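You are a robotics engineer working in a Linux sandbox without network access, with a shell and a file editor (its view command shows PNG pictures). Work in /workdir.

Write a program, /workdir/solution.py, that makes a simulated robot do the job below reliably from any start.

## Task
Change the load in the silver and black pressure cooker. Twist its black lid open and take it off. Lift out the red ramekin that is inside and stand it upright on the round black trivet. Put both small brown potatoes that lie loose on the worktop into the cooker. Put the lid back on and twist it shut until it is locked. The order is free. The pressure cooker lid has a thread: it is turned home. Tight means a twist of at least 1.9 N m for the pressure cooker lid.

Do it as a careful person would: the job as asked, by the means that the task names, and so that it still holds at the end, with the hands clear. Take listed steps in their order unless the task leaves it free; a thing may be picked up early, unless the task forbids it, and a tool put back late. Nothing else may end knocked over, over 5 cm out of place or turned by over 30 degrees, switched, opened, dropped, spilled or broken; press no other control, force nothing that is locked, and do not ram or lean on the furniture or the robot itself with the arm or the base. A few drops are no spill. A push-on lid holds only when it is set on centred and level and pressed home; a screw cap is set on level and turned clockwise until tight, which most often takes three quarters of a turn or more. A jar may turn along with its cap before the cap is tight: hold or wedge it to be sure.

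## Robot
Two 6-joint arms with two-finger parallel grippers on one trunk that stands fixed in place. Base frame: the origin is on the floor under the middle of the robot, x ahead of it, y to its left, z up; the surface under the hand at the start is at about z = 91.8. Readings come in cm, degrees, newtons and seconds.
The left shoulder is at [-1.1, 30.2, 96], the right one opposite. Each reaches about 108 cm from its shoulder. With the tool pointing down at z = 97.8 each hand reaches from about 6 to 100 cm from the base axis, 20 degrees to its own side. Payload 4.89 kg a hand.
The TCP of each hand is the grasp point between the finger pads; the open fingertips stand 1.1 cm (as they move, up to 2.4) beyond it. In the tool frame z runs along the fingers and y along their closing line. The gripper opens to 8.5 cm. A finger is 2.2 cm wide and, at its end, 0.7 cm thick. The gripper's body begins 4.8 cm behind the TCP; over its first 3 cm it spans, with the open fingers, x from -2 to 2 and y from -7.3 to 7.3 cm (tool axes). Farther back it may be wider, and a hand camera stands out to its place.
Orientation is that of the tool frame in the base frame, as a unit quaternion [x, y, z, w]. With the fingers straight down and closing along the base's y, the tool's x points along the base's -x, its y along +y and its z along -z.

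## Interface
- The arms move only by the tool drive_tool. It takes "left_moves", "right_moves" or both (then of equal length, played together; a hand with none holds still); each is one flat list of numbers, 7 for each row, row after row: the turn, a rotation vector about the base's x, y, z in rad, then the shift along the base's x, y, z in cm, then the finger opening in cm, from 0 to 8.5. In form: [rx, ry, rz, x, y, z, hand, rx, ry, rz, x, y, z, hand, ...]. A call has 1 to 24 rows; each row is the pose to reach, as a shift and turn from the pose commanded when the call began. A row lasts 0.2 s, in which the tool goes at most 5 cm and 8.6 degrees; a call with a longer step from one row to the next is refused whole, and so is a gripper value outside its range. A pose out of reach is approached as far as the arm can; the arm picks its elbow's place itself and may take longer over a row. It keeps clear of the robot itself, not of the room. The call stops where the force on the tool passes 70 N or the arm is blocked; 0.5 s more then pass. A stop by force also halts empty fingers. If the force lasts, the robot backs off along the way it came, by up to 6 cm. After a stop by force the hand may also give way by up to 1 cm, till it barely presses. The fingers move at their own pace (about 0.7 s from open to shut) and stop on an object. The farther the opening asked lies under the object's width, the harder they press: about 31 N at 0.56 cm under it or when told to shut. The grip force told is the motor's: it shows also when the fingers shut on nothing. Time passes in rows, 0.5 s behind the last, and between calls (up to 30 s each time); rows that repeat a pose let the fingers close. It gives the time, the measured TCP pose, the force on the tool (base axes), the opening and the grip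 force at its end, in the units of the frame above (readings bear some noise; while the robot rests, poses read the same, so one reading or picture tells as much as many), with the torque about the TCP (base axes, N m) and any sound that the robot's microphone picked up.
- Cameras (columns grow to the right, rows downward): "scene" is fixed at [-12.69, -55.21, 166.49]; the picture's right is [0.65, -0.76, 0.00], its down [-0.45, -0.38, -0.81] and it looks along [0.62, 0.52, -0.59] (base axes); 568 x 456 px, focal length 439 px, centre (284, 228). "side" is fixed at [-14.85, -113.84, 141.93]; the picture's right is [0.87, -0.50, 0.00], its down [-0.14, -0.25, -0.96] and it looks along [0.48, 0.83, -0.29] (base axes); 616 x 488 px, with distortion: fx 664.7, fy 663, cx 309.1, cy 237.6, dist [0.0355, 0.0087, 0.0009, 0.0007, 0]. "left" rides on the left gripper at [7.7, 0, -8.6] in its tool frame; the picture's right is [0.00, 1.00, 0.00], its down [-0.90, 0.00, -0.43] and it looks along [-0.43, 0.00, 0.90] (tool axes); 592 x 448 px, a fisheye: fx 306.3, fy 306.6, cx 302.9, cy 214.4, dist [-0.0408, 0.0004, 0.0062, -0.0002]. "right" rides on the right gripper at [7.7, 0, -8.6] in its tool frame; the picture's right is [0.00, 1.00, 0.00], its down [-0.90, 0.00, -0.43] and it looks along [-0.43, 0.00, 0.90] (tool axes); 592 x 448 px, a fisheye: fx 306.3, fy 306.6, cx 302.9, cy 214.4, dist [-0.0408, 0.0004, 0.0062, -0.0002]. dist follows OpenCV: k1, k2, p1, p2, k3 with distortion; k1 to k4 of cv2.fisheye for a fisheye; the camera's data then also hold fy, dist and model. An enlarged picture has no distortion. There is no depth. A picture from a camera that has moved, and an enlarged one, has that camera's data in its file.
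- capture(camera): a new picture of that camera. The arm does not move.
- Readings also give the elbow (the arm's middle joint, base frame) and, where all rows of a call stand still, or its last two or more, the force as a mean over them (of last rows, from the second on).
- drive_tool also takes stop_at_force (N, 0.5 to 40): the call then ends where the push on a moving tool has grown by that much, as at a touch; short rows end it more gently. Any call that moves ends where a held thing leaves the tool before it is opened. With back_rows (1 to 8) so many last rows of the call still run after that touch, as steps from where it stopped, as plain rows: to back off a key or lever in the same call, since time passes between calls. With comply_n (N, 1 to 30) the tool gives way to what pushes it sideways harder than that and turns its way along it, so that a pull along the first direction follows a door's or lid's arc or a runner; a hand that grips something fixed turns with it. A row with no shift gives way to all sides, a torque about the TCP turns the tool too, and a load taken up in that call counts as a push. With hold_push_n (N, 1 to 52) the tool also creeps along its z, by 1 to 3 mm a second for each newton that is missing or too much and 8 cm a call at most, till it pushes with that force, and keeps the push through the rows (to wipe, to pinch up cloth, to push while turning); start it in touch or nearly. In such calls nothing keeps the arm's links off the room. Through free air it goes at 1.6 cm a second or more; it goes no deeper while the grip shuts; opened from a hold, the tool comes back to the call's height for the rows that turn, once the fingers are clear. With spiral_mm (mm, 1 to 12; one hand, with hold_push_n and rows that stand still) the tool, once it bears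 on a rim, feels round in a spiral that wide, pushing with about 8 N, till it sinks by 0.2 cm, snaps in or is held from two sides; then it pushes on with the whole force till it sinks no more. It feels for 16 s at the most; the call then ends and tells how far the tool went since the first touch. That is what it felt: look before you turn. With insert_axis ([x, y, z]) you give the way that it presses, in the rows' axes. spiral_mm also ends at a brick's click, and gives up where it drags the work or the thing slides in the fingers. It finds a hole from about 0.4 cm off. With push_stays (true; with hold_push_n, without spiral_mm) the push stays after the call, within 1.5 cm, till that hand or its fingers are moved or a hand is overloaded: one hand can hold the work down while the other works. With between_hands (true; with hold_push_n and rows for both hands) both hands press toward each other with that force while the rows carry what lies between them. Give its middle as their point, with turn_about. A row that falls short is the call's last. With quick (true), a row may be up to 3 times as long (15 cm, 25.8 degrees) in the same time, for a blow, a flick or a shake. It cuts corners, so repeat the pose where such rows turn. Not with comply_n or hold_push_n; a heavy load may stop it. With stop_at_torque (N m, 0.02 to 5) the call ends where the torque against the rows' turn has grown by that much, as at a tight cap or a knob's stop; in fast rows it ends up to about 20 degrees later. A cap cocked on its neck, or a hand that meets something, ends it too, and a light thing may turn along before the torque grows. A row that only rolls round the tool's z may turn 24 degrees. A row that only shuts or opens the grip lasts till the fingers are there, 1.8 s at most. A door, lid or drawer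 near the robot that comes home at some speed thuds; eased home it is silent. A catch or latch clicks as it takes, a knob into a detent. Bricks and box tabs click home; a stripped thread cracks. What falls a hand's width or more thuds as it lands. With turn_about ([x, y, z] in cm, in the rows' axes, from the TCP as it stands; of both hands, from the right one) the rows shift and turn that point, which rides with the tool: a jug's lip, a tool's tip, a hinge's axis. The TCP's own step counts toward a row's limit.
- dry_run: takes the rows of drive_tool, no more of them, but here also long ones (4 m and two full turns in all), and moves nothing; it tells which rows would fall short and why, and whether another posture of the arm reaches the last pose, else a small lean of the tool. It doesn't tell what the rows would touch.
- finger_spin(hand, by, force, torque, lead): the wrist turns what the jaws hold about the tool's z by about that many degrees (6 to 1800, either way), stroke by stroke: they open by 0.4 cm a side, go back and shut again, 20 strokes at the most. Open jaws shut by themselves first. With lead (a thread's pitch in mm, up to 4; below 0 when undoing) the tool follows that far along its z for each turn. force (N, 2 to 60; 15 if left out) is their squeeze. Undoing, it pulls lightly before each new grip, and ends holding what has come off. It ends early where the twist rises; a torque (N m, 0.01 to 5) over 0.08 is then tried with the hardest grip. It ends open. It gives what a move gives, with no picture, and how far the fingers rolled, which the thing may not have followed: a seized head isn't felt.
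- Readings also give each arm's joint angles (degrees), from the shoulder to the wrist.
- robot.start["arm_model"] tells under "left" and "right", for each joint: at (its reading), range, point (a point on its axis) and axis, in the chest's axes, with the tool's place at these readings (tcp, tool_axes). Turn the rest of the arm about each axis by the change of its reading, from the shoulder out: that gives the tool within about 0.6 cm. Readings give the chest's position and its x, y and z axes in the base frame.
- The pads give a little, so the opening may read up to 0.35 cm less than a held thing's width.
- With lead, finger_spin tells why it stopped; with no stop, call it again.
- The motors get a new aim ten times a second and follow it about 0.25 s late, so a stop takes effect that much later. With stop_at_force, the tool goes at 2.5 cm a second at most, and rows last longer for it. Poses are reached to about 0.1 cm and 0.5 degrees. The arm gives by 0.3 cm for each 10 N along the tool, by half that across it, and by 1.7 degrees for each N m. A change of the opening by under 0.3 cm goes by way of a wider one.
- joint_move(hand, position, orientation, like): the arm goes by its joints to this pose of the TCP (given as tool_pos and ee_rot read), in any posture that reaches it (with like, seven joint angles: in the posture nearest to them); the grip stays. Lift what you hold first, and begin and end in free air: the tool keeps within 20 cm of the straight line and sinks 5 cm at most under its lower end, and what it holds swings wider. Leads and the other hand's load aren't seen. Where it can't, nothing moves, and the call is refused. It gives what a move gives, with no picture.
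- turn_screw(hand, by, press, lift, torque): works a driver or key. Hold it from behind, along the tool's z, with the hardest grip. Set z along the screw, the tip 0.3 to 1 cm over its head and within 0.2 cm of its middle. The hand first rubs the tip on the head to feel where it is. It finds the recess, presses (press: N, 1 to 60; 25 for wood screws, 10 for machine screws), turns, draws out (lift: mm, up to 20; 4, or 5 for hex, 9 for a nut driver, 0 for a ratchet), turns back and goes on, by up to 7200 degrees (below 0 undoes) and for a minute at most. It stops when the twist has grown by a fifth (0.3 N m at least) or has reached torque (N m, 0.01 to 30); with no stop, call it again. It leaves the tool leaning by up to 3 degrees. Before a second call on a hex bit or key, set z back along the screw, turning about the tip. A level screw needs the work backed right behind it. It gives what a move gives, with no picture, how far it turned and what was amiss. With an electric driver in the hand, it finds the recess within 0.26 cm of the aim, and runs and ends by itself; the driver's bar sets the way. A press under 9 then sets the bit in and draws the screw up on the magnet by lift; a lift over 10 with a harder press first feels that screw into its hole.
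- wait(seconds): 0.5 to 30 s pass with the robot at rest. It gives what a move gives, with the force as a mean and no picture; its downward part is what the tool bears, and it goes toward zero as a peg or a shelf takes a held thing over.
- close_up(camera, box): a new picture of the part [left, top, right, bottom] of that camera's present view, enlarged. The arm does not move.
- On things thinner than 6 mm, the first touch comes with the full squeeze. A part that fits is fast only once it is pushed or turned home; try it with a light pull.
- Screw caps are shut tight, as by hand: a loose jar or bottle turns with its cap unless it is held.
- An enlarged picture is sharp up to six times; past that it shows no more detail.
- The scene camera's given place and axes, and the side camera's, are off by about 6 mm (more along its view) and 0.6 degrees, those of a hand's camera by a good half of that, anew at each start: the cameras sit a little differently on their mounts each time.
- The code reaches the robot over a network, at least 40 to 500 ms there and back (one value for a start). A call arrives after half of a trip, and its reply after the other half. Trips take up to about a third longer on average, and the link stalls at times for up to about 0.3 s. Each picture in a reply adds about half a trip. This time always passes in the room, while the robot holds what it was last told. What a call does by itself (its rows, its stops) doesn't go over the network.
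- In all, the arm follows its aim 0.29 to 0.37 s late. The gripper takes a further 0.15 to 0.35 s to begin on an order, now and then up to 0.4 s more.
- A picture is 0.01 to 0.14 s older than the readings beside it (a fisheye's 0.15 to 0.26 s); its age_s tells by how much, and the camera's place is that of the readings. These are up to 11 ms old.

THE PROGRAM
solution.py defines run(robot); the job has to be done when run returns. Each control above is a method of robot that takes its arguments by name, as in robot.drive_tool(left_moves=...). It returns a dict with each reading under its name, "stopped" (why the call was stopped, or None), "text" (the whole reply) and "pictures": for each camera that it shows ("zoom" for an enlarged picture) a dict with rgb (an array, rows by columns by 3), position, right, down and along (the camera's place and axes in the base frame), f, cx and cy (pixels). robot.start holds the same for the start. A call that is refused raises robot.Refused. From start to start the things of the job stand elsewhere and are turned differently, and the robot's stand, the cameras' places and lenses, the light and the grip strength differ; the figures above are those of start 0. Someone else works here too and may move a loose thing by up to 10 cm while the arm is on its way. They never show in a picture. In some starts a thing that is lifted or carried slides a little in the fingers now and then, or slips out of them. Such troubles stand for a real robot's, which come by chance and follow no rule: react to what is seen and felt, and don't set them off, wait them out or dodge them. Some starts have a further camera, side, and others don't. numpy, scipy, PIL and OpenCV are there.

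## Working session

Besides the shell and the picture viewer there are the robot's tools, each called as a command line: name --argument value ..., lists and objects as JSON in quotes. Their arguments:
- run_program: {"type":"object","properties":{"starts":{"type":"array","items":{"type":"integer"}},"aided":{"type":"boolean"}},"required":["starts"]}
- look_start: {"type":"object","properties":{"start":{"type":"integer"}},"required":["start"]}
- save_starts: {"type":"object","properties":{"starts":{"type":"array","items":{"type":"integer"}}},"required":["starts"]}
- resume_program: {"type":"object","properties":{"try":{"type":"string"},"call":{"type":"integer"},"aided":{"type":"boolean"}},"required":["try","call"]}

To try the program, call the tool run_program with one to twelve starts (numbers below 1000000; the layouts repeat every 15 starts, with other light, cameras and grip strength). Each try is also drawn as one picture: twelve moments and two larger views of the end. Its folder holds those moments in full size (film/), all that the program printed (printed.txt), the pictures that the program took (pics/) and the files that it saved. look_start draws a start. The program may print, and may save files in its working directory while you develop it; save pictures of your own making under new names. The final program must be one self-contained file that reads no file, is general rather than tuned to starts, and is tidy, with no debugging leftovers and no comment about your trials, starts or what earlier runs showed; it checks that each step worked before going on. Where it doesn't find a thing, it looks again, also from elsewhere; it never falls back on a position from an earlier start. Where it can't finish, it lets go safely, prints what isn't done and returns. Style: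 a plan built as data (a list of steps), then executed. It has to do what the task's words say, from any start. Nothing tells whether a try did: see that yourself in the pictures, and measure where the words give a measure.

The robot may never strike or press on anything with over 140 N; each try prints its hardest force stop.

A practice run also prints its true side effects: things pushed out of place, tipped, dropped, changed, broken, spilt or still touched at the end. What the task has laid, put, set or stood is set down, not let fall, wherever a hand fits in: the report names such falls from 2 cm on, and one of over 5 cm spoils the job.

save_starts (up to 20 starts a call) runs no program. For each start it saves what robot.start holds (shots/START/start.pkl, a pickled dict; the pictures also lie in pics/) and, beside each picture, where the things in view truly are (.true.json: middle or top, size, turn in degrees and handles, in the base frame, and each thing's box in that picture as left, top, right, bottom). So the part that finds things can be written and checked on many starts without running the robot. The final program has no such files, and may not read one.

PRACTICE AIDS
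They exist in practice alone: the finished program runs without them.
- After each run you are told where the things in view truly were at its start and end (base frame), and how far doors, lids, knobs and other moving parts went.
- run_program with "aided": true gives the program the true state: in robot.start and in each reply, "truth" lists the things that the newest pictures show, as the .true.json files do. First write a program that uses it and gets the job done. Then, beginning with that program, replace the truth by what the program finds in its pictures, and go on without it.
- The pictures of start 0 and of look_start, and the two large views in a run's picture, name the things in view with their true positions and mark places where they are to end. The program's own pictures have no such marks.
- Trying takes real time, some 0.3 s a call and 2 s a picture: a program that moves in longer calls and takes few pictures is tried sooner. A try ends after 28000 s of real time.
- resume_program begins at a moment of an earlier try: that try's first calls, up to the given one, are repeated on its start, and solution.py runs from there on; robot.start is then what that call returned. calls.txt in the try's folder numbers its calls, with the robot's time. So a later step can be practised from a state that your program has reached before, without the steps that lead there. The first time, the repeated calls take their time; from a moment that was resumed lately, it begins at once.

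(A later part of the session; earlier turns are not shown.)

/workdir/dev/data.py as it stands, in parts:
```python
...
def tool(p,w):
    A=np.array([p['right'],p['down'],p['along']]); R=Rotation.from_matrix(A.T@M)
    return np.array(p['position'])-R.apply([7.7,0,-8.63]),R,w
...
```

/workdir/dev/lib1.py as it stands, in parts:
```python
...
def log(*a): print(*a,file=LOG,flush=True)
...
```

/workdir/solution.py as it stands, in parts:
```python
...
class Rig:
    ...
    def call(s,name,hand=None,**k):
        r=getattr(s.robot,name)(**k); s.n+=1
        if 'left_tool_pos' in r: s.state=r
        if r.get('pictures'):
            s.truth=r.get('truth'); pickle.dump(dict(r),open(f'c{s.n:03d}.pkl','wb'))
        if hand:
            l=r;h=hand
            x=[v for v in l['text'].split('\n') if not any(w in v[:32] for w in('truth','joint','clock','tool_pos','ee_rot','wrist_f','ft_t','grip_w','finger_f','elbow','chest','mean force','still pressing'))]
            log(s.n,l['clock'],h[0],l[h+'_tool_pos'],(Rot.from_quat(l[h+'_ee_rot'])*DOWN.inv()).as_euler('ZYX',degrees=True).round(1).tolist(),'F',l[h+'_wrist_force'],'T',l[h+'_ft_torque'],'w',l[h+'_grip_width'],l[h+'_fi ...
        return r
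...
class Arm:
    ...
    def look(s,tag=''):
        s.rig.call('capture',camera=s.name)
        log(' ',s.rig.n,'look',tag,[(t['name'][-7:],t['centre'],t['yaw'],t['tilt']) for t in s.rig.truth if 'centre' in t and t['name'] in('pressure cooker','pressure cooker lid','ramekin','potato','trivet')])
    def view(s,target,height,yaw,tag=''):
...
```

Create /workdir/main.py:
```python
"""Change the load in a pressure cooker: ramekin out, two potatoes in, lid locked.

The job is the list PLAN at the end of this file. Every step looks afresh at what it
handles, so a step that goes wrong is simply begun again.
Lengths are in cm, angles in degrees, forces in N and twists in N m.
"""
from collections import namedtuple
from itertools import chain, product

import cv2
import numpy as np
from scipy import ndimage
from scipy.spatial.transform import Rotation

# Sizes of the things. Heights count from whatever a thing stands on.
ROUGH_WORKTOP = 91.8
COOKER_RADIUS, COOKER_HEIGHT, COOKER_FLOOR = 11.5, 16.5, 3.0
LID_EDGE, LID_BAR, LID_WEIGHT = 1.5, 6.0, 6.3
LID_TOUCH, LID_GRIP = 6.35, 6.85        # TCP with the fingertips on the lid; gripping its bar
RAMEKIN_HEIGHT, RAMEKIN_WALL = 4.6, 4.25
TRIVET_HEIGHT = 1.8
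POTATO_MIDDLE = 2.2

TIGHT_TWIST = 2.45                      # comfortably over the 1.9 that is asked
THREAD_TURN = 37
WIDE_OPEN = 8.5
SAFE_HEIGHT = 34                        # of an empty hand over the worktop
LOOKOUTS = [(38, 30), (44, 0), (38, 56), (56, 36)]      # for the left hand; the first is home
ATTEMPTS = 4

# A round edge: its radius and whether the picture gets lighter (+1) or darker (-1) outward,
# first for the edge that is measured and then for the bolder one that it is spotted by.
Outline = namedtuple("Outline", "name radius sign bold_radius bold_sign")
LID = Outline("lid", 11.32, +1, 11.32, +1)
RIM = Outline("open cooker", 10.8, -1, 9.6, +1)
TRIVET = Outline("trivet", 9.0, +1, 9.0, +1)
RAMEKIN = Outline("ramekin", 4.3, -1, 4.3, -1)

Potato = namedtuple("Potato", "centre skin")
Hold = namedtuple("Hold", "name width pos rot carry_z")
Step = namedtuple("Step", "name act check args")

X, Y, UP = np.eye(3)
LEVEL = Rotation.identity()
DOWN = Rotation.from_quat([0, 1, 0, 0])


class Trouble(Exception):
    """Something did not go as it should."""


def require(condition, complaint):
    if not condition:
        raise Trouble(complaint)


# ---------------------------------------------------------------- geometry

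def at(xy, z):
    return np.array([xy[0], xy[1], z], float)


def gap(a, b):
    return float(np.hypot(a[0] - b[0], a[1] - b[1]))


def heading(yaw):
    yaw = np.radians(yaw)
    return np.stack([np.cos(yaw), np.sin(yaw), 0 * yaw], -1)


def bearing(vector):
    return float(np.degrees(np.arctan2(vector[1], vector[0])))


def nearest(angle, to, period=360):
    return to + (angle - to + period / 2) % period - period / 2


def turn(axis, angle):
    return Rotation.from_rotvec(axis * np.radians(angle))


def pose(yaw, pitch=0, roll=0):
    """Fingers down; the hand camera is on the side opposite to heading(yaw)."""
    return turn(UP, yaw) * DOWN * turn(Y, pitch) * turn(X, roll)


def yaw_of(rot, near):
    quat = (rot * DOWN.inv()).as_quat()
    return nearest(2 * np.degrees(np.arctan2(quat[2], quat[3])), near)


# ---------------------------------------------------------------- seeing

class View:
    """A picture from a hand camera, read out at points of the room."""

    def __init__(self, picture, pos, rot, width, mount_error):
        self.camera, self.pos, self.rot, self.width = picture, pos, rot, width
        self.eye = np.array(picture["position"], float) + rot.apply(mount_error)
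        self.axes = np.array([picture[key] for key in ("right", "down", "along")], float)
        rgb = cv2.GaussianBlur(np.float32(picture["rgb"]), (0, 0), 0.7)
        paleness = rgb.min(-1)
        white = np.median(rgb[paleness >= np.percentile(paleness, 85)], axis=0)
        self.rgb = rgb / np.maximum(white, 1)

    def colours(self, points):
        """The colours of a grid of points, with white at 1, and which of them are in sight."""
        camera = self.camera
        x, y, z = np.moveaxis((points - self.eye) @ self.axes.T, -1, 0)
        aside = np.hypot(x, y) + 1e-9
        angle = np.arctan2(aside, z)
        if camera.get("model") == "fisheye":
            scale = angle * np.polyval([*camera["dist"][::-1], 1], angle ** 2) / aside
        else:
            scale = 1 / np.maximum(z, 1e-3)
        u = np.float32(camera["cx"] + camera["f"] * x * scale)
        v = np.float32(camera["cy"] + camera.get("fy", camera["f"]) * y * scale)
        rows, columns = self.rgb.shape[:2]
        seen = (angle < 1.0) & (u > 1) & (u < columns - 2) & (v > 1) & (v < rows - 2)
        eye = self.rot.inv().apply(self.eye - self.pos)
        ray = (points - self.eye) @ self.rot.as_matrix()
        by_fingers = eye + ray * (eye[0] - 1.5) / np.maximum(-ray[..., :1], 1e-6)
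        beyond = by_fingers[..., 2] > 2.4
        between = (by_fingers[..., 2] > -3) & (abs(by_fingers[..., 1]) < 0.36 * self.width - 0.5)
        return cv2.remap(self.rgb, u, v, cv2.INTER_LINEAR), seen & (beyond | between)

    def from_above(self, centre, half, step):
        """A level square around centre: its points, their colours and which are in sight."""
        line = np.arange(-half, half + step / 2, step)
        points = centre + line[:, None, None] * X + line[None, :, None] * Y
        return (points, *self.colours(points))

    def spot(self, outline, near, within, least):
        """Rough places at the height of near where the outline may be, the likeliest first."""
        radius = outline.bold_radius
        points, rgb, seen = self.from_above(near, within + radius + 2, radius / 30)
        shade = np.log(rgb.mean(-1) + 0.08)
        slope = np.stack([ndimage.gaussian_filter(shade, 1.5, order) for order in ((1, 0), (0, 1))])
        slope *= ndimage.minimum_filter(seen, 7) / (np.hypot(*slope) + 0.03)
        grid = np.mgrid[-34:35, -34:35]
        distance = np.hypot(*grid) + 1e-9
        ring = np.exp(-0.5 * ((distance - 30) / 1.2) ** 2)
        kernels = outline.bold_sign * grid / distance * ring / ring.sum()
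        score = sum(cv2.filter2D(part, -1, kernel, borderType=cv2.BORDER_CONSTANT)
                    for part, kernel in zip(slope, kernels))
        score *= np.linalg.norm(points - near, axis=-1) <= within
        peaks = (score == ndimage.maximum_filter(score, 15)) & (score > least)
        return list(points[peaks][np.argsort(-score[peaks])[:3]])

    def fit(self, outline, centre, tilt=LEVEL):
        """The centre of an outline close to the given one, and the share of it that shows.

        Its apparent size tells how far away it is.
        """
        flat = heading(np.arange(0.0, 360, 3))
        spokes = tilt.apply(flat)
        model = flat + UP
        trios = np.random.default_rng(0).integers(len(flat), size=(300, 3))
        for span in (0.13 * outline.radius, 0.04 * outline.radius):
            offsets, step = np.linspace(-span, span, 61, retstep=True)
            rgb, seen = self.colours(centre + spokes[:, None] * (outline.radius + offsets)[:, None])
            slope = ndimage.gaussian_filter1d(np.sqrt(rgb.mean(-1) + 0.01), 2, order=1) / step
            slope *= outline.sign * ndimage.minimum_filter1d(seen, 9)
            edge = offsets[slope.argmax(1)]
            guesses = (np.linalg.pinv(model[trios]) @ edge[trios][..., None])[..., 0]
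            agree = (abs(guesses @ model.T - edge) < 0.06 + 0.1 * span) & (slope.max(1) > 0.12)
            good = agree[agree.sum(1).argmax()]
            if good.mean() < 0.2:
                return centre, 0.0
            dx, dy, growth = np.linalg.lstsq(model[good], edge[good], rcond=None)[0]
            sight = centre + tilt.apply([dx, dy, 0]) - self.eye
            centre = self.eye + sight * outline.radius / (outline.radius + growth)
        return centre, good.mean()

    def find(self, outline, near, within, share=0.55):
        """The centre of the outline at about the height of near, or None."""
        fits = [self.fit(outline, guess) for guess in self.spot(outline, near, within, 0.15)]
        for centre, shown in sorted(fits, key=lambda fit: -fit[1]):
            if shown >= share and abs(centre[2] - near[2]) < 2.5:
                if outline is not LID or self.bar_yaw(centre) is not None:
                    return centre
        return None

    def bar_yaw(self, lid):
        """Which way the bar on the lid runs, or None where no black lid with a bar is."""
        rgb, seen = self.colours(lid + 10.3 * heading(np.arange(0.0, 360, 5))[None])
        if not seen.any() or np.median(rgb[seen]) > 0.45:
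            return None
        yaws = np.arange(180.0)
        along = heading(yaws)[:, None, None] * np.linspace(-6.5, 6.5, 27)[:, None, None]
        across = heading(yaws + 90)[:, None, None] * np.linspace(-1.6, 1.6, 41)[:, None]
        points = lid + (LID_BAR - LID_EDGE) * UP + along + across
        rgb, seen = self.colours(points.reshape(len(yaws), -1, 3))
        shade = np.log(rgb.mean(-1) + 0.03).reshape(points.shape[:3])
        seen = seen.reshape(shade.shape).all(-1, keepdims=True)
        lines = (np.tanh(np.diff(shade) / 0.05) * seen).sum(1) / np.maximum(seen.sum(1), 8)
        score = ndimage.gaussian_filter1d((lines ** 2).mean(1), 1, mode="wrap")
        return yaws[score.argmax()] if score.max() > 3 * np.median(score) else None

    def potatoes(self, near, within, ground=0.4):
        """Small round brown things on a colourless ground that is at least so light."""
        step = 0.2
        points, rgb, seen = self.from_above(near, within + 5, step)
        red, green, blue = np.moveaxis(np.log(cv2.GaussianBlur(rgb, (0, 0), 1) + 0.01), -1, 0)
        warmth = red - blue
        hue = (green - blue) / np.maximum(warmth, 0.01)
        brown = seen & (warmth > 0.3) & (hue > 0.25) & (hue < 0.54)
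        plain = seen & (warmth < 0.25) & (rgb.mean(-1) >= ground)
        distance = np.hypot(*np.mgrid[-23:24, -23:24]) * step
        core, ring = distance < 2, abs(distance - 4) < 0.6
        score = (cv2.filter2D(np.float32(brown), -1, core / core.sum())
                 * cv2.filter2D(np.float32(plain), -1, ring / ring.sum()))
        score = ndimage.gaussian_filter(score, 2)
        score *= np.linalg.norm(points - near, axis=-1) <= within
        peaks = (score == ndimage.maximum_filter(score, 19)) & (score > 0.55)
        found, browns = [], points[brown]
        for centre in points[peaks]:
            for _ in range(3):
                skin = browns[np.linalg.norm(browns - centre, axis=1) < 3.2]
                centre = skin.mean(0)
            if all(gap(centre, other.centre) > 3 for other in found):
                found.append(Potato(centre, skin))
        return sorted(found, key=lambda potato: gap(potato.centre, near))

    def red_things(self, near, within):
        """Rough places of red patches that are large enough for the ramekin's side."""
        points, rgb, seen = self.from_above(near, within, 0.4)
        red, green, blue = np.moveaxis(rgb, -1, 0)
        labels, count = ndimage.label(seen & (red > 1.6 * green + 0.05) & (green < 1.25 * blue))
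        patches = [points[labels == label] for label in range(1, count + 1)]
        places = [patch.mean(0) for patch in patches if len(patch) > 50]
        return sorted(places, key=lambda place: gap(place, near))[:3]

    def bare_worktop(self, near, half):
        """Points of the worktop, and how far each is from any thing or from the edge."""
        step = 0.4
        points, rgb, seen = self.from_above(near, half, step)
        edges = ndimage.gaussian_gradient_magnitude(np.log(rgb.mean(-1) + 0.02), 1) / step
        tint = np.ptp(np.log(rgb + 0.02), axis=-1)
        bare = seen & (edges < 0.08) & (tint < 0.22) & (rgb.mean(-1) > 0.5)
        return points, ndimage.distance_transform_edt(np.pad(bare, 1))[1:-1, 1:-1] * step

    def clutter_beside(self, potato):
        """Points around a potato that the fingers must miss: a cord, a plate, a second potato."""
        step = 0.25
        points, rgb, seen = self.from_above(potato.centre - UP, 8, step)
        shade = np.log(rgb.mean(-1) + 0.02)
        distance = np.linalg.norm(points - potato.centre + UP, axis=-1)
        warm = rgb[..., 0] > 1.3 * rgb[..., 2] + 0.03
        dark = (rgb.mean(-1) < 0.28) | (ndimage.black_tophat(shade, 7) > 0.45)
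        edges = ndimage.gaussian_gradient_magnitude(shade, 1) / step > 0.25
        edges &= ~ndimage.binary_dilation(dark, iterations=4)
        return points[seen & ((dark & ~warm & (distance > 2.5)) | ((warm | edges) & (distance > 4.2)))]


# ---------------------------------------------------------------- moving

class Arm:
    """One arm with its gripper and its camera."""

    def __init__(self, robot, readings, name):
        self.robot, self.readings, self.name = robot, readings, name
        self.side = 1 if name == "left" else -1
        self.base = np.add(readings["chest position"], readings["arm_model"][name]["point"][0])
        self.opening = WIDE_OPEN
        self.mount_error = np.zeros(3)
        self.hold = None

    def read(self, key):
        return np.array(self.readings[f"{self.name}_{key}"], float)

    @property
    def pos(self):
        return self.read("tool_pos")

    @property
    def rot(self):
        return Rotation.from_quat(self.read("ee_rot"))

    @property
    def yaw(self):
        joints = self.read("joint angles")
        return yaw_of(self.rot, self.side * (joints[6] - joints[0]))

    @property
    def width(self):
        return float(self.read("grip_width"))

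    @property
    def twist(self):
        return self.read("ft_torque")[2]

    def reaches(self, pos, rot):
        """Whether upper arm and forearm together are long enough for this pose."""
        along = rot.apply(UP)
        wrist = pos - 24.2 * along - self.base
        swing = np.degrees(np.arcsin(min(1, 13.4 / np.hypot(*wrist[:2]))))
        outward = heading(bearing(wrist) + self.side * swing)
        link = np.cross(along, np.cross(UP, outward))
        wrist = wrist - 10 * link / np.linalg.norm(link)
        return np.hypot(wrist @ outward, wrist[2]) < 80.8

    def works_at(self, place):
        return place[0] > self.base[0] + 20 and 28 < gap(place, self.base) < 88

    def leaned(self, pos, rot, about=None):
        """The pose, leaned outward about a point just as far as the arm's reach requires."""
        about = pos if about is None else about
        for angle in range(0, 41):
            lean = turn(heading(bearing(pos - self.base) - 90), angle)
            leaned = about + lean.apply(pos - about), lean * rot
            if self.reaches(*leaned):
                break
        return leaned

    def drive(self, rows, **options):
        """Play rows of (turn, shift); gives the reason of a stop, if there was one."""
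        moves = [float(x) for spin, shift in rows for x in (*spin.as_rotvec(), *shift, self.opening)]
        reply = self.robot.drive_tool(**{f"{self.name}_moves": moves}, **options)
        self.readings[f"{self.name}_mean force"] = reply[f"{self.name}_wrist_force"]
        self.readings.update(reply)
        return reply["stopped"] or ""

    def rest(self, rows=2, **options):
        """Stand still; gives the mean force on the tool."""
        self.drive([(LEVEL, 0 * UP)] * rows, **options)
        return self.read("mean force")

    def glide(self, pos, rot, speed, **options):
        """Ease along a straight line, turning the wrist the way that its range allows."""
        start, start_rot, start_yaw = self.pos, self.rot, self.yaw
        yaw = yaw_of(rot, start_yaw)
        if abs(yaw - start_yaw) > 10:
            yaw = nearest(yaw, -20 * self.side)
        start_tilt = (start_rot * pose(start_yaw).inv()).as_rotvec()
        tilt = (rot * pose(yaw).inv()).as_rotvec() - start_tilt
        angle = np.hypot(yaw - start_yaw, np.degrees(np.linalg.norm(tilt)))
        count = int(np.ceil(1.5 * max(np.linalg.norm(pos - start) / speed, angle / 7.5))) + 1
        time = np.minimum(np.arange(1, count + 3) / count, 1)
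        path = [(Rotation.from_rotvec(start_tilt + tilt * part)
                 * pose(start_yaw + (yaw - start_yaw) * part), start + (pos - start) * part)
                for part in time ** 2 * (3 - 2 * time)]
        stop = ""
        while path and not stop:
            piece, path = path[:24], path[24:]
            stop = self.drive([(r * start_rot.inv(), p - start) for r, p in piece], **options)
            start_rot, start = piece[-1]
        return stop

    def move(self, pos, rot=None, speed=4.5, guard=None):
        """Go to a pose. With a guard, a push that hard ends the move early, which gives True."""
        rot = self.rot if rot is None else rot
        options = {"stop_at_force": guard} if guard else {}
        for _ in range(3):
            stop = self.glide(pos, rot, speed, **options)
            if "left the tool" not in stop:
                break
            self.rest(5)
            self.check_hold()
        self.check_hold()
        if guard and "as was asked" in stop:
            return True
        require(not stop, f"the {self.name} arm was stopped ({stop})")
        require(np.linalg.norm(self.pos - pos) < 1.5, f"the {self.name} arm fell short")
        return False

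    def travel(self, pos, rot, height):
        """Go to a pose by way of a height at which nothing is in the way."""
        if gap(self.pos, pos) > 1 or (rot * self.rot.inv()).magnitude() > 0.1:
            if self.pos[2] < height - 2.5:
                self.move(*self.leaned(at(self.pos, height), self.rot))
            if pos[2] < height - 2.5:
                self.move(*self.leaned(at(pos, height), rot))
        if np.linalg.norm(self.pos - pos) > 0.3 or (rot * self.rot.inv()).magnitude() > 0.02:
            self.move(*self.leaned(pos, rot))

    def feel(self, pos, rot=None, guard=5, speed=1.0):
        """Go gently toward a pose; True where it is stopped twice at the same place."""
        rot = self.rot if rot is None else rot
        last = None
        for _ in range(8):
            if not self.move(pos, rot, speed, guard):
                return False
            if last is not None and np.linalg.norm(self.pos - last) < 0.25:
                break
            last = self.pos
        return True

    def approach(self, pos, rot=None):
        if self.feel(pos, rot) and np.linalg.norm(self.pos - pos) > 0.6:
            raise Trouble(f"something is in the way of the {self.name} hand")

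    def touch_down(self, depth, guard=3):
        require(self.feel(self.pos - depth * UP, guard=guard, speed=0.4),
                f"the {self.name} hand felt nothing beneath it")

    def jaws(self, opening):
        self.opening = float(np.clip(opening, 0, WIDE_OPEN))
        self.rest()

    def grip(self, name, least, most, carry_z):
        self.jaws(0)
        self.hold = Hold(name, self.width, self.pos, self.rot, carry_z)
        if not least < self.width < most:
            self.release()
            raise Trouble(f"the fingers missed the {name}")

    def check_hold(self):
        if self.hold and self.width < 0.35 * self.hold.width:
            name, self.hold = self.hold.name, None
            raise Trouble(f"the {name} slipped out of the fingers")

    def release(self, by=2.0):
        self.hold = None
        self.jaws(self.width + by)

    def relax(self):
        """Give way until the hand neither pushes nor twists."""
        for _ in range(3):
            force = self.read("mean force")
            if np.linalg.norm(force) < 4 and abs(self.twist) < 0.3:
                break
            self.drive([(turn(UP, 1.7 * self.twist * part), force * [0.015, 0.015, 0.03] * part)
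                        for part in (0.5, 1, 1, 1, 1)])

    def screw(self, angle, rows, push, limit):
        """Turn about the vertical while pressing down; True where the twist grew by limit."""
        stop = self.drive([(turn(UP, angle * (row + 1) / rows), 0 * UP) for row in range(rows)],
                          hold_push_n=push, push_stays=True, stop_at_torque=float(limit))
        return "torque grew" in stop

    def look(self):
        picture = self.robot.capture(camera=self.name)["pictures"][self.name]
        return View(picture, self.pos, self.rot, self.width, self.mount_error)


# ---------------------------------------------------------------- the job

class Job:
    """What is known about the things, and the steps that handle them."""

    def __init__(self, robot):
        readings = dict(robot.start)
        self.arms = [Arm(robot, readings, name) for name in ("left", "right")]
        self.worktop = ROUGH_WORKTOP
        self.worktop_felt = False
        self.cooker = self.lid = self.ramekin = self.trivet = None      # where last seen
        self.lid_arm = self.lid_place = self.lid_in_hand = self.seat_yaw = None
        self.lid_locked = True

    @property
    def rim_z(self):
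        return self.worktop + COOKER_HEIGHT

    @property
    def floor_z(self):
        return self.worktop + COOKER_FLOOR

    @property
    def safe_z(self):
        return self.worktop + SAFE_HEIGHT

    # ---- getting about and looking

    def arm_for(self, place):
        return min(self.arms, key=lambda arm: gap(place, arm.base))

    def go_to_lookout(self, arm, lookout):
        place = at(np.multiply(lookout, [1, arm.side]), self.safe_z + 3)
        arm.travel(place, pose(0, -22), self.safe_z)

    def use(self, arm):
        """Send the other arm home, out of this one's way."""
        for other in self.arms:
            if other is not arm:
                self.go_to_lookout(other, LOOKOUTS[0])

    def look_freely(self, arm):
        if not arm.hold and arm.opening < WIDE_OPEN:
            arm.jaws(WIDE_OPEN)
        return arm.look()

    def survey(self, side):
        """Views of the worktop from one lookout after another, beginning on that side."""
        stops = sorted(product(self.arms, LOOKOUTS), key=lambda stop: gap(
            np.multiply(stop[1], [1, stop[0].side]), np.multiply(LOOKOUTS[0], [1, side])))
        for arm, lookout in stops:
            self.use(arm)
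            self.go_to_lookout(arm, lookout)
            yield self.look_freely(arm)

    def look_down(self, arm, target, yaw=None, z=None):
        """A view of the target from nearly straight above."""
        z = self.safe_z if z is None else z
        rot = pose(bearing(target - arm.base) if yaw is None else yaw)
        height = z - target[2]
        pos = target + rot.apply([0.18 * height - 6.0, 0, -height])
        self.use(arm)
        arm.travel(*arm.leaned(pos, rot, target), self.safe_z if gap(arm.pos, pos) > 15 else z)
        return self.look_freely(arm)

    def sightings(self, outline, heights, side):
        """Rough places of an outline, from as many lookouts as it takes."""
        for view in self.survey(side):
            for z in heights:
                ahead = at(view.pos + 15 * X, z)
                if outline is RAMEKIN:
                    yield from view.red_things(ahead, 40)
                else:
                    yield from view.spot(outline, ahead, 45, 0.42)[:2]

    def locate(self, outline, heights, last, arm=None, yaw=None, side=0):
        """Measure an outline from above: where it was last seen, else wherever it shows up."""
        for guess in chain([] if last is None else [last], self.sightings(outline, heights, side)):
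            for _ in range(3):
                hand = arm or self.arm_for(guess)
                if not hand.works_at(guess):
                    break
                view = self.look_down(hand, guess, yaw)
                centres = (view.find(outline, at(guess, z), 18, 0.4 if hand.hold else 0.55)
                           for z in heights)
                centre = next((centre for centre in centres if centre is not None), None)
                if centre is not None and gap(centre, guess) < 3:
                    return centre, view
                if centre is None:
                    rough = [p for z in heights for p in view.spot(outline, at(guess, z), 18, 0.3)]
                    if not rough or gap(rough[0], guess) < 3:
                        break
                    centre = rough[0]
                guess = centre
        raise Trouble(f"the {outline.name} was not found")

    def locate_lid(self, arm, yaw=None):
        heights = [self.rim_z + LID_EDGE] + ([] if self.lid_locked else [self.worktop + LID_EDGE])
        self.lid, view = self.locate(LID, heights, self.lid, arm, yaw)
        if self.lid_locked:
            self.cooker = at(self.lid, self.rim_z)
        return view

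    def locate_rim(self, arm, yaw=None):
        self.cooker, view = self.locate(RIM, [self.rim_z], self.cooker, arm, yaw)
        return view

    def locate_trivet(self, arm=None, yaw=None):
        heights = [self.worktop + TRIVET_HEIGHT - 0.4]
        self.trivet, view = self.locate(TRIVET, heights, self.trivet, arm, yaw, side=1)
        return view

    def potatoes_inside(self, view):
        return view.potatoes(at(self.cooker, self.floor_z + POTATO_MIDDLE), 7.5, ground=0)

    def ramekin_inside(self, view):
        return view.find(RAMEKIN, at(self.cooker, self.floor_z + RAMEKIN_HEIGHT), 6)

    def find_cooker(self):
        """Find the cooker, and learn from two views of its lid how each camera sits askew."""
        for arm in self.arms:
            arm.mount_error = np.zeros(3)
            equations, measured = [], []
            for yaw in (20 * arm.side, -100 * arm.side):
                view = self.locate_lid(arm, yaw)
                equations.append(np.c_[X, Y, -view.rot.as_matrix()])
                measured.append(self.lid - (self.rim_z + LID_EDGE + 0.1) * UP)
            solution = np.linalg.lstsq(np.vstack(equations), np.hstack(measured), rcond=None)[0]
            arm.mount_error = solution[2:]

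    def check_cameras(self):
        require(all(np.hypot(*arm.mount_error[:2]) < 1.4 for arm in self.arms),
                "two views of the cooker disagree")

    # ---- the lid

    def find_room(self):
        """Choose a bare piece of worktop for the lid."""
        for view in self.survey(1):
            points, room = view.bare_worktop(at(view.pos + 15 * X, self.worktop), 60)
            way = np.linalg.norm(points - self.cooker, axis=-1)
            merit = np.where(room > COOKER_RADIUS + 1, np.minimum(room, 15) - 0.05 * way, -np.inf)
            place = points[np.unravel_index(merit.argmax(), merit.shape)]
            arm = next((arm for arm in self.arms if arm.hold), self.arm_for(place))
            if np.isfinite(merit.max()) and arm.works_at(place) and arm.works_at(self.cooker):
                self.lid_arm, self.lid_place = arm, place
                return
        raise Trouble("there is no room for the lid on the worktop")

    def measure_lid_in_hand(self):
        """Where the held lid is, in the tool's axes; gives how far it has slid since last time."""
        arm = self.lid_arm
        view = arm.look()
        fits = [view.fit(LID, arm.pos + arm.rot.apply(self.lid_in_hand + slide * UP),
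                         arm.rot * DOWN.inv()) for slide in (0, 1.2)]
        centre, shown = max(fits, key=lambda fit: fit[1])
        require(shown > 0.22, "the lid cannot be made out in the hand")
        before, self.lid_in_hand = self.lid_in_hand, arm.rot.inv().apply(centre - arm.pos)
        return np.linalg.norm(self.lid_in_hand - before)

    def grip_lid(self):
        """Pinch the middle of the lid's bar, with the fingertips just over the lid."""
        arm = self.lid_arm
        usual = -55 if self.seat_yaw is None else self.seat_yaw
        for _ in range(3):
            view = self.locate_lid(arm, usual)
            rot = pose(nearest(view.bar_yaw(self.lid), usual, 180))
            arm.opening = 4.5
            arm.move(*arm.leaned(self.lid + 10 * UP, rot), speed=3)
            still_there = arm.look().find(LID, self.lid, 3, 0.35)
            if still_there is not None and gap(still_there, self.lid) < 0.7:
                break
        else:
            raise Trouble("the lid does not stay where it was seen")
        arm.approach(at(still_there, self.lid[2] + 6.2), rot)
        arm.touch_down(5)
        foot = arm.pos[2] - LID_TOUCH
        arm.move(at(still_there, foot + LID_GRIP), rot)
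        arm.grip("lid", 1.1, 2.2, self.rim_z + LID_GRIP + 3.5)
        if not self.worktop_felt:
            rise = foot - 0.1 - self.rim_z
            self.worktop, self.worktop_felt = self.worktop + rise, True
            for hand in self.arms:
                hand.mount_error = hand.mount_error - rise * UP
            self.seat_yaw = arm.yaw + THREAD_TURN
        self.lid_in_hand = (LID_GRIP - LID_EDGE) * UP
        self.measure_lid_in_hand()

    def lid_comes_up(self):
        """Try the gripped lid with a light pull. If the thread holds it, let it be."""
        arm = self.lid_arm
        start = arm.pos
        for rise in (0.35, 0.35, 0.35, 0.5):
            arm.drive([(LEVEL, rise * UP)] * 2)
            if arm.rest(4)[2] < -LID_WEIGHT - 6:
                arm.move(start)
                arm.relax()
                return False
        return True

    def lift_lid(self):
        """Raise the free lid a little; if it hangs badly, have it set back and gripped anew."""
        arm = self.lid_arm
        arm.hold = arm.hold._replace(rot=pose(arm.yaw))
        arm.move(*arm.leaned(arm.hold.pos + 3 * UP, arm.hold.rot), speed=0.6)
        require(arm.rest(4)[2] > -LID_WEIGHT - 4, "the lid is caught on something")
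        require(self.measure_lid_in_hand() < 0.7, "the lid slid in the fingers")

    def carry_lid(self, place):
        arm = self.lid_arm
        try:
            arm.travel(at(place, arm.hold.carry_z), pose(self.seat_yaw), arm.hold.carry_z)
        finally:
            self.lid = at(arm.pos, self.worktop + LID_EDGE)
        self.measure_lid_in_hand()

    def lay_lid_aside(self):
        arm = self.lid_arm
        for _ in range(3):
            self.carry_lid(self.lid_place)
            flat = at(self.lid_place, self.worktop + LID_EDGE + self.lid_in_hand[2])
            if not arm.feel(flat + UP, pose(self.seat_yaw)):
                arm.touch_down(4, guard=5)
            if arm.pos[2] < self.worktop + LID_EDGE + self.lid_in_hand[2] + 0.8:
                break
            self.measure_lid_in_hand()
            if arm.pos[2] < self.worktop + LID_EDGE + self.lid_in_hand[2] + 0.8:
                break
            self.find_room()
        else:
            raise Trouble("the lid does not come to lie flat")
        arm.release(3)

    def open_cooker(self):
        if self.lid_place is None:
            self.find_room()
        arm = self.lid_arm
        self.grip_lid()
        for angle in (64 if self.lid_locked else 0, 28, 28):
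            if angle:
                # Pressing down keeps the cooker from turning along.
                arm.rest(hold_push_n=35, push_stays=True)
                arm.screw(angle, angle // 4, push=35, limit=3.5)
                arm.relax()
            if self.lid_comes_up():
                break
        else:
            self.lid_locked = True
            arm.release(3)
            raise Trouble("the lid does not come free")
        self.lid_locked = False
        self.lift_lid()
        self.lay_lid_aside()

    def check_open(self):
        self.locate_rim(self.lid_arm)

    def seat_lid(self, centre):
        """Set the held lid level on the rim, with its middle at centre."""
        arm, rot = self.lid_arm, pose(self.seat_yaw)
        for _ in range(4):
            above = at(centre, self.rim_z + LID_EDGE + 0.7) - rot.apply(self.lid_in_hand)
            arm.move(above, rot, speed=1)
            arm.move(above, rot, speed=1)
            arm.touch_down(2.5, guard=8)
            self.measure_lid_in_hand()
            if gap(arm.pos + arm.rot.apply(self.lid_in_hand), centre) < 0.17:
                break
            arm.move(arm.pos + 0.5 * UP)
        self.lid = at(centre, self.rim_z + LID_EDGE)

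    def start_thread(self):
        """Seat the lid and give it a light turn, until a pull shows that the thread has caught.

        Only the pull tells: a lid that merely rubs on the rim resists a turn just as well.
        """
        arm = self.lid_arm
        for shift in [0 * UP, *0.35 * heading(np.arange(0.0, 360, 90))]:
            self.seat_lid(self.cooker + shift)
            arm.rest(hold_push_n=10, push_stays=True)
            arm.screw(-24, 12, push=10, limit=1.1)
            arm.relax()
            if not self.lid_comes_up():
                return True
        return False

    def tighten_lid(self):
        """Turn the lid home, pressing down hard so that the cooker does not turn along."""
        arm = self.lid_arm
        arm.rest(4, hold_push_n=50, push_stays=True)
        strained = 0
        while strained < 36 and arm.yaw > self.seat_yaw - 110:
            stiff = arm.twist > 1.6
            angle = 6 if stiff else 12
            strained += angle * stiff
            if arm.screw(-angle, 8, push=50, limit=max(TIGHT_TWIST - arm.twist, 0.1)):
                return True
            if arm.twist > TIGHT_TWIST - 0.15:
                return True
        return False

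    def close_cooker(self):
        arm = self.lid_arm
        if not self.lid_locked and gap(self.lid, self.cooker) > 2 * COOKER_RADIUS:
            self.locate_rim(arm, self.seat_yaw)
        self.grip_lid()
        if self.lid_comes_up():
            self.lid_locked = False
            self.lift_lid()
            self.carry_lid(self.cooker)
            if not self.start_thread():
                self.lay_lid_aside()
                raise Trouble("the lid's thread does not catch")
        self.lid_locked = True
        tight = self.tighten_lid()
        arm.relax()
        arm.release(2.5)
        require(tight, "the lid does not get tight")

    def check_closed(self):
        cooker = self.cooker
        self.locate_lid(self.lid_arm, self.seat_yaw)
        require(gap(self.lid, cooker) < 1 and abs(self.lid[2] - self.rim_z - LID_EDGE) < 0.8,
                "the lid does not sit squarely on the cooker")

    # ---- the ramekin

    def grip_ramekin(self, arm):
        """Pinch the ramekin's wall. Gives the way from the TCP to the middle of its foot.

        In the cooker the gripper has to keep near the middle. It therefore straddles the wall
        with wide jaws, which draw the ramekin to them, and leans to keep its camera inside.
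        """
        yaw, sense = -120 * arm.side, arm.side
        top = self.ramekin_inside(self.locate_rim(arm, yaw))
        reach = RAMEKIN_WALL
        if top is None:
            top, _ = self.locate(RAMEKIN, [self.worktop + RAMEKIN_HEIGHT + 1], self.ramekin,
                                 arm, side=arm.side)
            yaw = bearing(self.cooker - top)
        else:
            if gap(top, self.cooker) > 0.8:
                inward = bearing(self.cooker - top)
                sense = min((1, -1), key=lambda s: abs(nearest(inward + 90 * s, yaw) - yaw))
                yaw = inward + 90 * sense
            reach = min(reach, 1.35 + (self.cooker - top) @ heading(yaw - 90 * sense))
        self.ramekin = top
        outward = heading(yaw - 90 * sense)
        opening = float(np.clip(2 * (5.1 - reach), 3.5, WIDE_OPEN))
        tips = top + reach * outward - 2 * UP
        rolled, rot = pose(yaw, 15, 6 * sense * (opening > 6)), pose(yaw, 15)
        straddle = tips + 0.6 * UP - rolled.apply(1.5 * UP)
        arm.opening = opening
        arm.move(*arm.leaned(at(tips, self.rim_z + 6), pose(yaw)))
        still_there = arm.look().find(RAMEKIN, top, 2, 0.4)
        require(still_there is not None and gap(still_there, top) < 0.6, "the ramekin has moved")
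        arm.approach(straddle + 4.5 * UP, rolled)
        arm.approach(straddle, rolled)
        arm.jaws(min(opening, 5))
        arm.opening = 3
        arm.move(tips - rot.apply(2.4 * UP), rot, speed=1)
        arm.grip("ramekin", 0.25, 1.3, self.rim_z + 9)
        return at(tips - RAMEKIN_WALL * outward, top[2] - RAMEKIN_HEIGHT) - arm.pos

    def move_ramekin(self):
        self.locate_trivet()
        arm = self.arm_for(self.trivet)
        to_foot = self.grip_ramekin(arm)
        rot, top = arm.hold.rot, self.worktop + TRIVET_HEIGHT
        try:
            arm.move(arm.pos + 5 * UP, rot, speed=1.5)
            for _ in range(3):
                standing = at(self.trivet, top) - to_foot
                arm.travel(standing + 8 * UP, rot, arm.hold.carry_z)
                arm.approach(standing + 3 * UP, rot)
                trivet = arm.look().find(TRIVET, self.trivet, 3, 0.25)
                if trivet is not None:
                    break
                self.locate_trivet(arm, arm.yaw)
            else:
                raise Trouble("the trivet does not stay where it was seen")
            self.trivet = trivet
            arm.move(at(trivet, top + 3) - to_foot, rot)
            arm.touch_down(4.2)
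            arm.release()
        finally:
            self.ramekin = at(arm.pos + to_foot, top + RAMEKIN_HEIGHT)

    def check_ramekin(self):
        view = self.locate_trivet()
        upright = at(self.trivet, self.worktop + TRIVET_HEIGHT + RAMEKIN_HEIGHT)
        top = view.find(RAMEKIN, upright, 6, 0.5)
        require(top is not None and gap(top, upright) < 4 and abs(top[2] - upright[2]) < 1.5,
                "the ramekin does not stand on the trivet")

    # ---- the potatoes

    def find_potato(self):
        """A potato on the worktop, the arm that is to take it and a view from above."""
        z = self.worktop + POTATO_MIDDLE
        for wide in self.survey(-1):
            for potato in wide.potatoes(at(wide.pos + 15 * X, z), 50):
                for _ in range(3):
                    place, arm = potato.centre, self.arm_for(potato.centre)
                    if gap(place, self.cooker) < COOKER_RADIUS or not arm.works_at(place):
                        break
                    view = self.look_down(arm, place, bearing(self.cooker - place), self.rim_z + 8)
                    found = [other for other in view.potatoes(place, 14)
                             if gap(other.centre, self.cooker) > COOKER_RADIUS]
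                    if not found:
                        break
                    potato = found[0]
                    if gap(potato.centre, place) < 3:
                        return potato, arm, view
        raise Trouble("no loose potato was found")

    def plan_pinch(self, arm, potato, clutter):
        """The pose and opening that take a potato by its waist, clear of cooker and cord."""
        hull = np.array([(0, 5.6, -5.8, 2.4), (0, -5.6, -5.8, 2.4), (0, 4, -1, 1.5),
                         (0, -4, -1, 1.5), (0, 0, -11, 5), (0, 0, -16, 5), (7.7, 0, -9.5, 3.5)])
        inward = bearing(self.cooker - potato.centre)
        choices = []
        for swing, tilt in product(range(-120, 121, 8), (0, 10, 20, 30)):
            rot = turn(heading(inward - 90), tilt) * pose(inward + swing)
            flat, closing, along = rot.as_matrix().T
            low, high = np.percentile((potato.skin - potato.centre) @ closing, [0.5, 99.5])
            width = high - low
            opening = min(width + 2, WIDE_OPEN)
            tips = -1.9 * along[2] + (width / 2 + 0.7) * abs(closing[2]) + 1.1 * abs(flat[2])
            pos = at(potato.centre + closing * (low + high) / 2, self.worktop + 0.4 + tips)
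            balls = pos + rot.apply(hull[:, :3])
            by_cooker = (np.hypot(*(balls - self.cooker)[:, :2].T) - hull[:, 3]).min() - COOKER_RADIUS
            beside = np.maximum(abs((clutter - at(pos, potato.centre[2] - 1)) @ np.c_[flat, closing])
                                - [1.1, opening / 2 + 0.8], 0)
            by_clutter = np.hypot(*beside.T)
            cost = (10 * max(0.8 - by_cooker, 0) + 4 * (1.2 - by_clutter.min(initial=1.2))
                    + 0.1 * np.sum(by_clutter == 0) + width + 0.06 * tilt + 0.004 * abs(swing))
            if by_cooker > -0.3 and arm.reaches(pos + 3 * UP, rot):
                choices.append((cost, pos, rot, opening))
        require(choices, "the hand does not fit beside the potato")
        return min(choices, key=lambda choice: choice[0])[1:]

    def pick_potato(self):
        potato, arm, view = self.find_potato()
        pos, rot, arm.opening = self.plan_pinch(arm, potato, view.clutter_beside(potato))
        arm.move(*arm.leaned(at(pos, self.rim_z + 5), rot))
        arm.approach(*arm.leaned(pos + 8 * UP, rot))
        require(arm.look().potatoes(potato.centre, 1.2), "the potato has moved")
        arm.approach(pos, rot)
        empty = arm.rest(4)
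        arm.grip("potato", 3.5, 6.5, self.rim_z + 7)
        for z in (pos[2] + 2.5, pos[2] + 7, pos[2] + 13, arm.hold.carry_z):
            arm.move(*arm.leaned(at(pos, z), rot), speed=2.5)
            require(np.linalg.norm(arm.read("mean force")) < 3.5 or np.linalg.norm(arm.rest(5)) < 3,
                    "something is caught along with the potato")
        return arm

    def load_potato(self, count):
        inside = self.potatoes_inside(self.locate_rim(self.arms[1]))
        if len(inside) >= count:
            return
        arm = self.pick_potato()
        yaw = 90 * -arm.side
        for _ in range(4):
            if inside:
                yaw = bearing(self.cooker - inside[0].centre)
            # The camera goes over the middle of the cooker and the potato to the other side.
            place, rot = self.cooker + 4 * heading(yaw), pose(yaw, -10)
            arm.travel(at(place, arm.hold.carry_z), rot, arm.hold.carry_z)
            rim = arm.look().find(RIM, self.cooker, 2, 0.25)
            if rim is not None and gap(rim, self.cooker) < 0.6:
                break
            inside = self.potatoes_inside(self.locate_rim(arm, yaw))
        else:
            raise Trouble("the cooker does not stay where it was seen")
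        arm.approach(at(place, self.rim_z - 1), rot)
        arm.feel(at(place, self.floor_z + 4.5), rot, guard=3)
        arm.touch_down(arm.pos[2] - self.floor_z - 0.5)
        require(arm.pos[2] < self.floor_z + 5.5, "the potato does not get to the cooker's floor")
        arm.release(1.3)
        arm.move(at(place, self.rim_z), rot, speed=2)

    def check_potatoes(self, count):
        arm = min(self.arms, key=lambda arm: gap(arm.pos, self.cooker))
        require(len(self.potatoes_inside(self.locate_rim(arm, arm.yaw))) >= count,
                "the potato is not in the cooker")

    # ---- ending

    def let_go(self):
        """Set whatever a hand still holds back where it was taken from, and lift the hands."""
        for arm in self.arms:
            hold = arm.hold
            if hold:
                if gap(arm.pos, hold.pos) > 2:
                    arm.travel(at(hold.pos, hold.carry_z), hold.rot, hold.carry_z)
                if arm.pos[2] < hold.pos[2] + 3.5 or not arm.feel(hold.pos + 2 * UP, hold.rot):
                    arm.feel(hold.pos - 2 * UP, hold.rot, speed=0.4)
                arm.release()
            if arm.pos[2] < self.rim_z:
                arm.move(*arm.leaned(at(arm.pos, self.rim_z + 1), arm.rot), speed=1.2)

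    def clear_hands(self):
        for arm in sorted(self.arms, key=lambda arm: abs(arm.pos[1])):
            self.go_to_lookout(arm, LOOKOUTS[0])

    def check_hands(self):
        require(all(not arm.hold and arm.pos[2] > self.safe_z for arm in self.arms),
                "the hands are not clear")


PLAN = [
    Step("find the cooker", Job.find_cooker, Job.check_cameras, ()),
    Step("twist the lid open and lay it aside", Job.open_cooker, Job.check_open, ()),
    Step("stand the ramekin on the trivet", Job.move_ramekin, Job.check_ramekin, ()),
    Step("put the first potato into the cooker", Job.load_potato, Job.check_potatoes, (1,)),
    Step("put the second potato into the cooker", Job.load_potato, Job.check_potatoes, (2,)),
    Step("put the lid on and twist it tight", Job.close_cooker, Job.check_closed, ()),
    Step("take the hands clear", Job.clear_hands, Job.check_hands, ()),
]


def run(robot):
    job = Job(robot)

    def works(name, *actions, args=()):
        try:
            for action in actions:
                action(job, *args)
        except (Trouble, robot.Refused) as trouble:
            print(f"Trying to {name}: {trouble}.")
            return False
        return True

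    for index, step in enumerate(PLAN):
        for _ in range(ATTEMPTS):
            if works(step.name, step.act, step.check, args=step.args):
                break
            works("let go", Job.let_go)
        else:
            works("withdraw", Job.let_go, Job.clear_hands)
            print("Not done: " + "; ".join(left.name for left in PLAN[index:]) + ".")
            return
    print("Done: the ramekin is on the trivet and both potatoes are in the locked cooker.")
```

```text
New file created successfully at /workdir/main.py
```

```bash
cd /workdir && cat > dev/trace.py <<'E'


# ======== dev tracing wrapper (not part of the final program)
import pickle, traceback, builtins, sys
_run=run
def run(robot):
    LOG=open('log.txt','w'); n=[0]
    def log(*a): builtins.print(*a,file=LOG,flush=True)
    def f(x):
        if isinstance(x,Potato): return 'P'+f(x.centre)
        if isinstance(x,Outline): return x.name
        if isinstance(x,Rotation): return 'R'+f((x*DOWN.inv()).as_euler('ZYX',degrees=True))
        if isinstance(x,np.ndarray): return '('+' '.join('%.2f'%v for v in x)+')' if x.ndim==1 and len(x)<8 else 'arr%s'%(x.shape,)
        if isinstance(x,(list,tuple)): return '['+' '.join(map(f,x))+']'
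        if isinstance(x,float): return '%.2f'%x
        if isinstance(x,Arm): return x.name
        if isinstance(x,View): return 'view'
        return str(x)
    def wrap(cls,name,pre=False):
        o=getattr(cls,name)
        def w(s,*a,**k):
            if pre: log('==',name,*map(f,a))
            r=o(s,*a,**k)
            if not pre: log('   .',name,*map(f,a),'->',f(r),f(s.lid_in_hand) if name=='measure_lid_in_hand' else '',(f([h.mount_error for h in s.arms]),s.worktop,f(s.lid_place)) if name.startswith('check') else '')
            return r
        setattr(cls,name,w); return w
    for m in('find','potatoes','bar_yaw'): wrap(View,m)
    for m in('measure_lid_in_hand','lid_comes_up','plan_pinch'): wrap(Job,m)
    for m in('grip_lid','lay_lid_aside','seat_lid','tighten_lid','let_go','grip_ramekin','pick_potato','find_room'): wrap(Job,m,True)
    PLAN[:]=[s._replace(act=wrap(Job,s.act.__name__,True) if getattr(Job,s.act.__name__) is s.act else getattr(Job,s.act.__name__),check=wrap(Job,s.check.__name__) if getattr(Job,s.check.__name__) is s.check else getattr(Job,s.check.__name__)) for s in PLAN]
    vi=View.__init__
    def init(s,picture,pos,rot,width,err):
        vi(s,picture,pos,rot,width,err)
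        p=dict(picture); p.pop('rgb'); who=[fr.name for fr in traceback.extract_stack() if hasattr(Job,fr.name) and fr.name not in('look_freely','__init__')]
        pickle.dump((dict(picture),pos,rot.as_quat(),width,err,who),open(f'v{n[0]:03d}.pkl','wb')); log('  ',n[0],'look',*who[-2:])
    View.__init__=init
    class R:
        start=robot.start; Refused=robot.Refused
        def capture(s,**k):
            n[0]+=1; r=robot.capture(**k)
            if r.get('truth'): log('     truth',*[(t['name'][-6:],t['centre'],t['yaw'],t['tilt']) for t in r['truth'] if 'centre' in t and t['name'] in('pressure cooker','pressure cooker lid','ramekin','potato','trivet')])
            return r
        def drive_tool(s,**k):
            l=robot.drive_tool(**k); n[0]+=1; h='left' if 'left_moves' in k else 'right'
            x=[v for v in l['text'].split('\n') if not any(w in v[:32] for w in('truth','joint','clock','tool_pos','ee_rot','wrist_f','ft_t','grip_w','finger_f','elbow','chest','mean force','still pressing','stops so far'))]
            x=' '.join(x).replace('the force on the tool changed by as much as was asked','TOUCH').replace(h+' hand: ','').replace('stopped in ','')[:110]
            log(n[0],l['clock'],h[0],*l[h+'_tool_pos'],'R',*(Rotation.from_quat(l[h+'_ee_rot'])*DOWN.inv()).as_euler('ZYX',degrees=True).round().astype(int),'F',*l.get(h+'_mean force',l[h+'_wrist_force']),'T',l[h+'_ft_torque'][2],'w',l[h+'_grip_width'],round(l[h+'_finger_force']),x)
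            return l
    def p(*a): log('!!',*a); builtins.print(n[0],*a)
    globals()['print']=p
    try: _run(R())
    except Exception: log(traceback.format_exc()); raise
E
cat > mk <<'E'
#!/bin/bash
cd /workdir; cat main.py dev/trace.py > solution.py; python -c "import ast;ast.parse(open('solution.py').read())"
E
chmod +x mk; ./mk
```

```text
(no output)
```

run_program --starts '[0]' --aided true

```text
start 0: the program ran to its end; ended at 474 s after 202 calls; force stops 0; side effects: none; picture: runs/012_start0/film.png
truly, at the start (base frame, cm): pressure cooker middle [60.0, 0.0, 100.0], turned -90.0 degrees; trivet top [44.7, 35.5, 93.6], turned -172.0 degrees; potato middle [56.1, -44.2, 93.5], turned -10.0 degrees; potato middle [49.9, -34.3, 93.9], turned 61.0 degrees; pressure cooker lid middle [60.0, 0.0, 111.9], turned -90.0 degrees; cooker cook key middle [49.0, 2.3, 96.2], slid to -0.0 (shut 0.0, open 0.2); cooker off key middle [49.0, -2.3, 96.2], slid to -0.0 (shut 0.0, open 0.2); pressure cooker cord middle [64.0, -23.9, 94.7]; pressure cooker plug middle [67.0, -27.0, 92.9], turned -90.0 degrees; trivet middle [44.7, 35.5, 92.7], turned -172.0 degrees
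truly, at the end (base frame, cm): pressure cooker middle [60.0, 0.0, 100.0], turned -90.0 degrees; ramekin middle [44.8, 35.3, 95.9], turned -95.0 degrees; trivet top [44.7, 35.5, 93.6], turned -172.0 degrees; potato middle [59.9, -4.4, 96.5], turned -122.0 degrees; potato middle [60.1, 4.8, 96.9], turned 85.0 degrees; trivet middle [44.7, 35.5, 92.7], turned -172.0 degrees; pressure cooker lid middle [60.0, 0.0, 111.9], turned -89.0 degrees; pressure cooker cord middle [64.0, -23.9, 94.7]; cooker cook key middle [49.0, 2.3, 96.2], slid to -0.0 (shut 0.0, open 0.2); cooker off key middle [49.0, -2.2, 96.2], slid to -0.0 (shut 0.0, open 0.2)
truly, parts that move: cooker cook key slides from 0 (shut) to 2 (open) mm: -0 at the start, -0 to -0 on the way, -0 at the end; cooker off key slides from 0 (shut) to 2 (open) mm: -0 at the start, -0 to -0 on the way, -0 at the end; linen drawer slides from 0 (shut) to 400 (open) mm: 0 at the start, 0 to 0 on the way, 0 at the end; corn starch box flap turns from 0 (shut) to 170 (open) degrees: 100 at the start, 100 to 100 on the way, 100 at the end; cutlery drawer slides from 0 (shut) to 400 (open) mm: 0 at the start, 0 to 0 on the way, 0 at the end; utensil drawer slides from 0 (shut) to 400 (open) mm: 0 at the start, 0 to 0 on the way, 0 at the end; end drawer slides from 0 (shut) to 400 (open) mm: 0 at the start, 0 to 0 on the way, 0 at the end
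202 Done: the ramekin is on the trivet and both potatoes are in the locked cooker.
```

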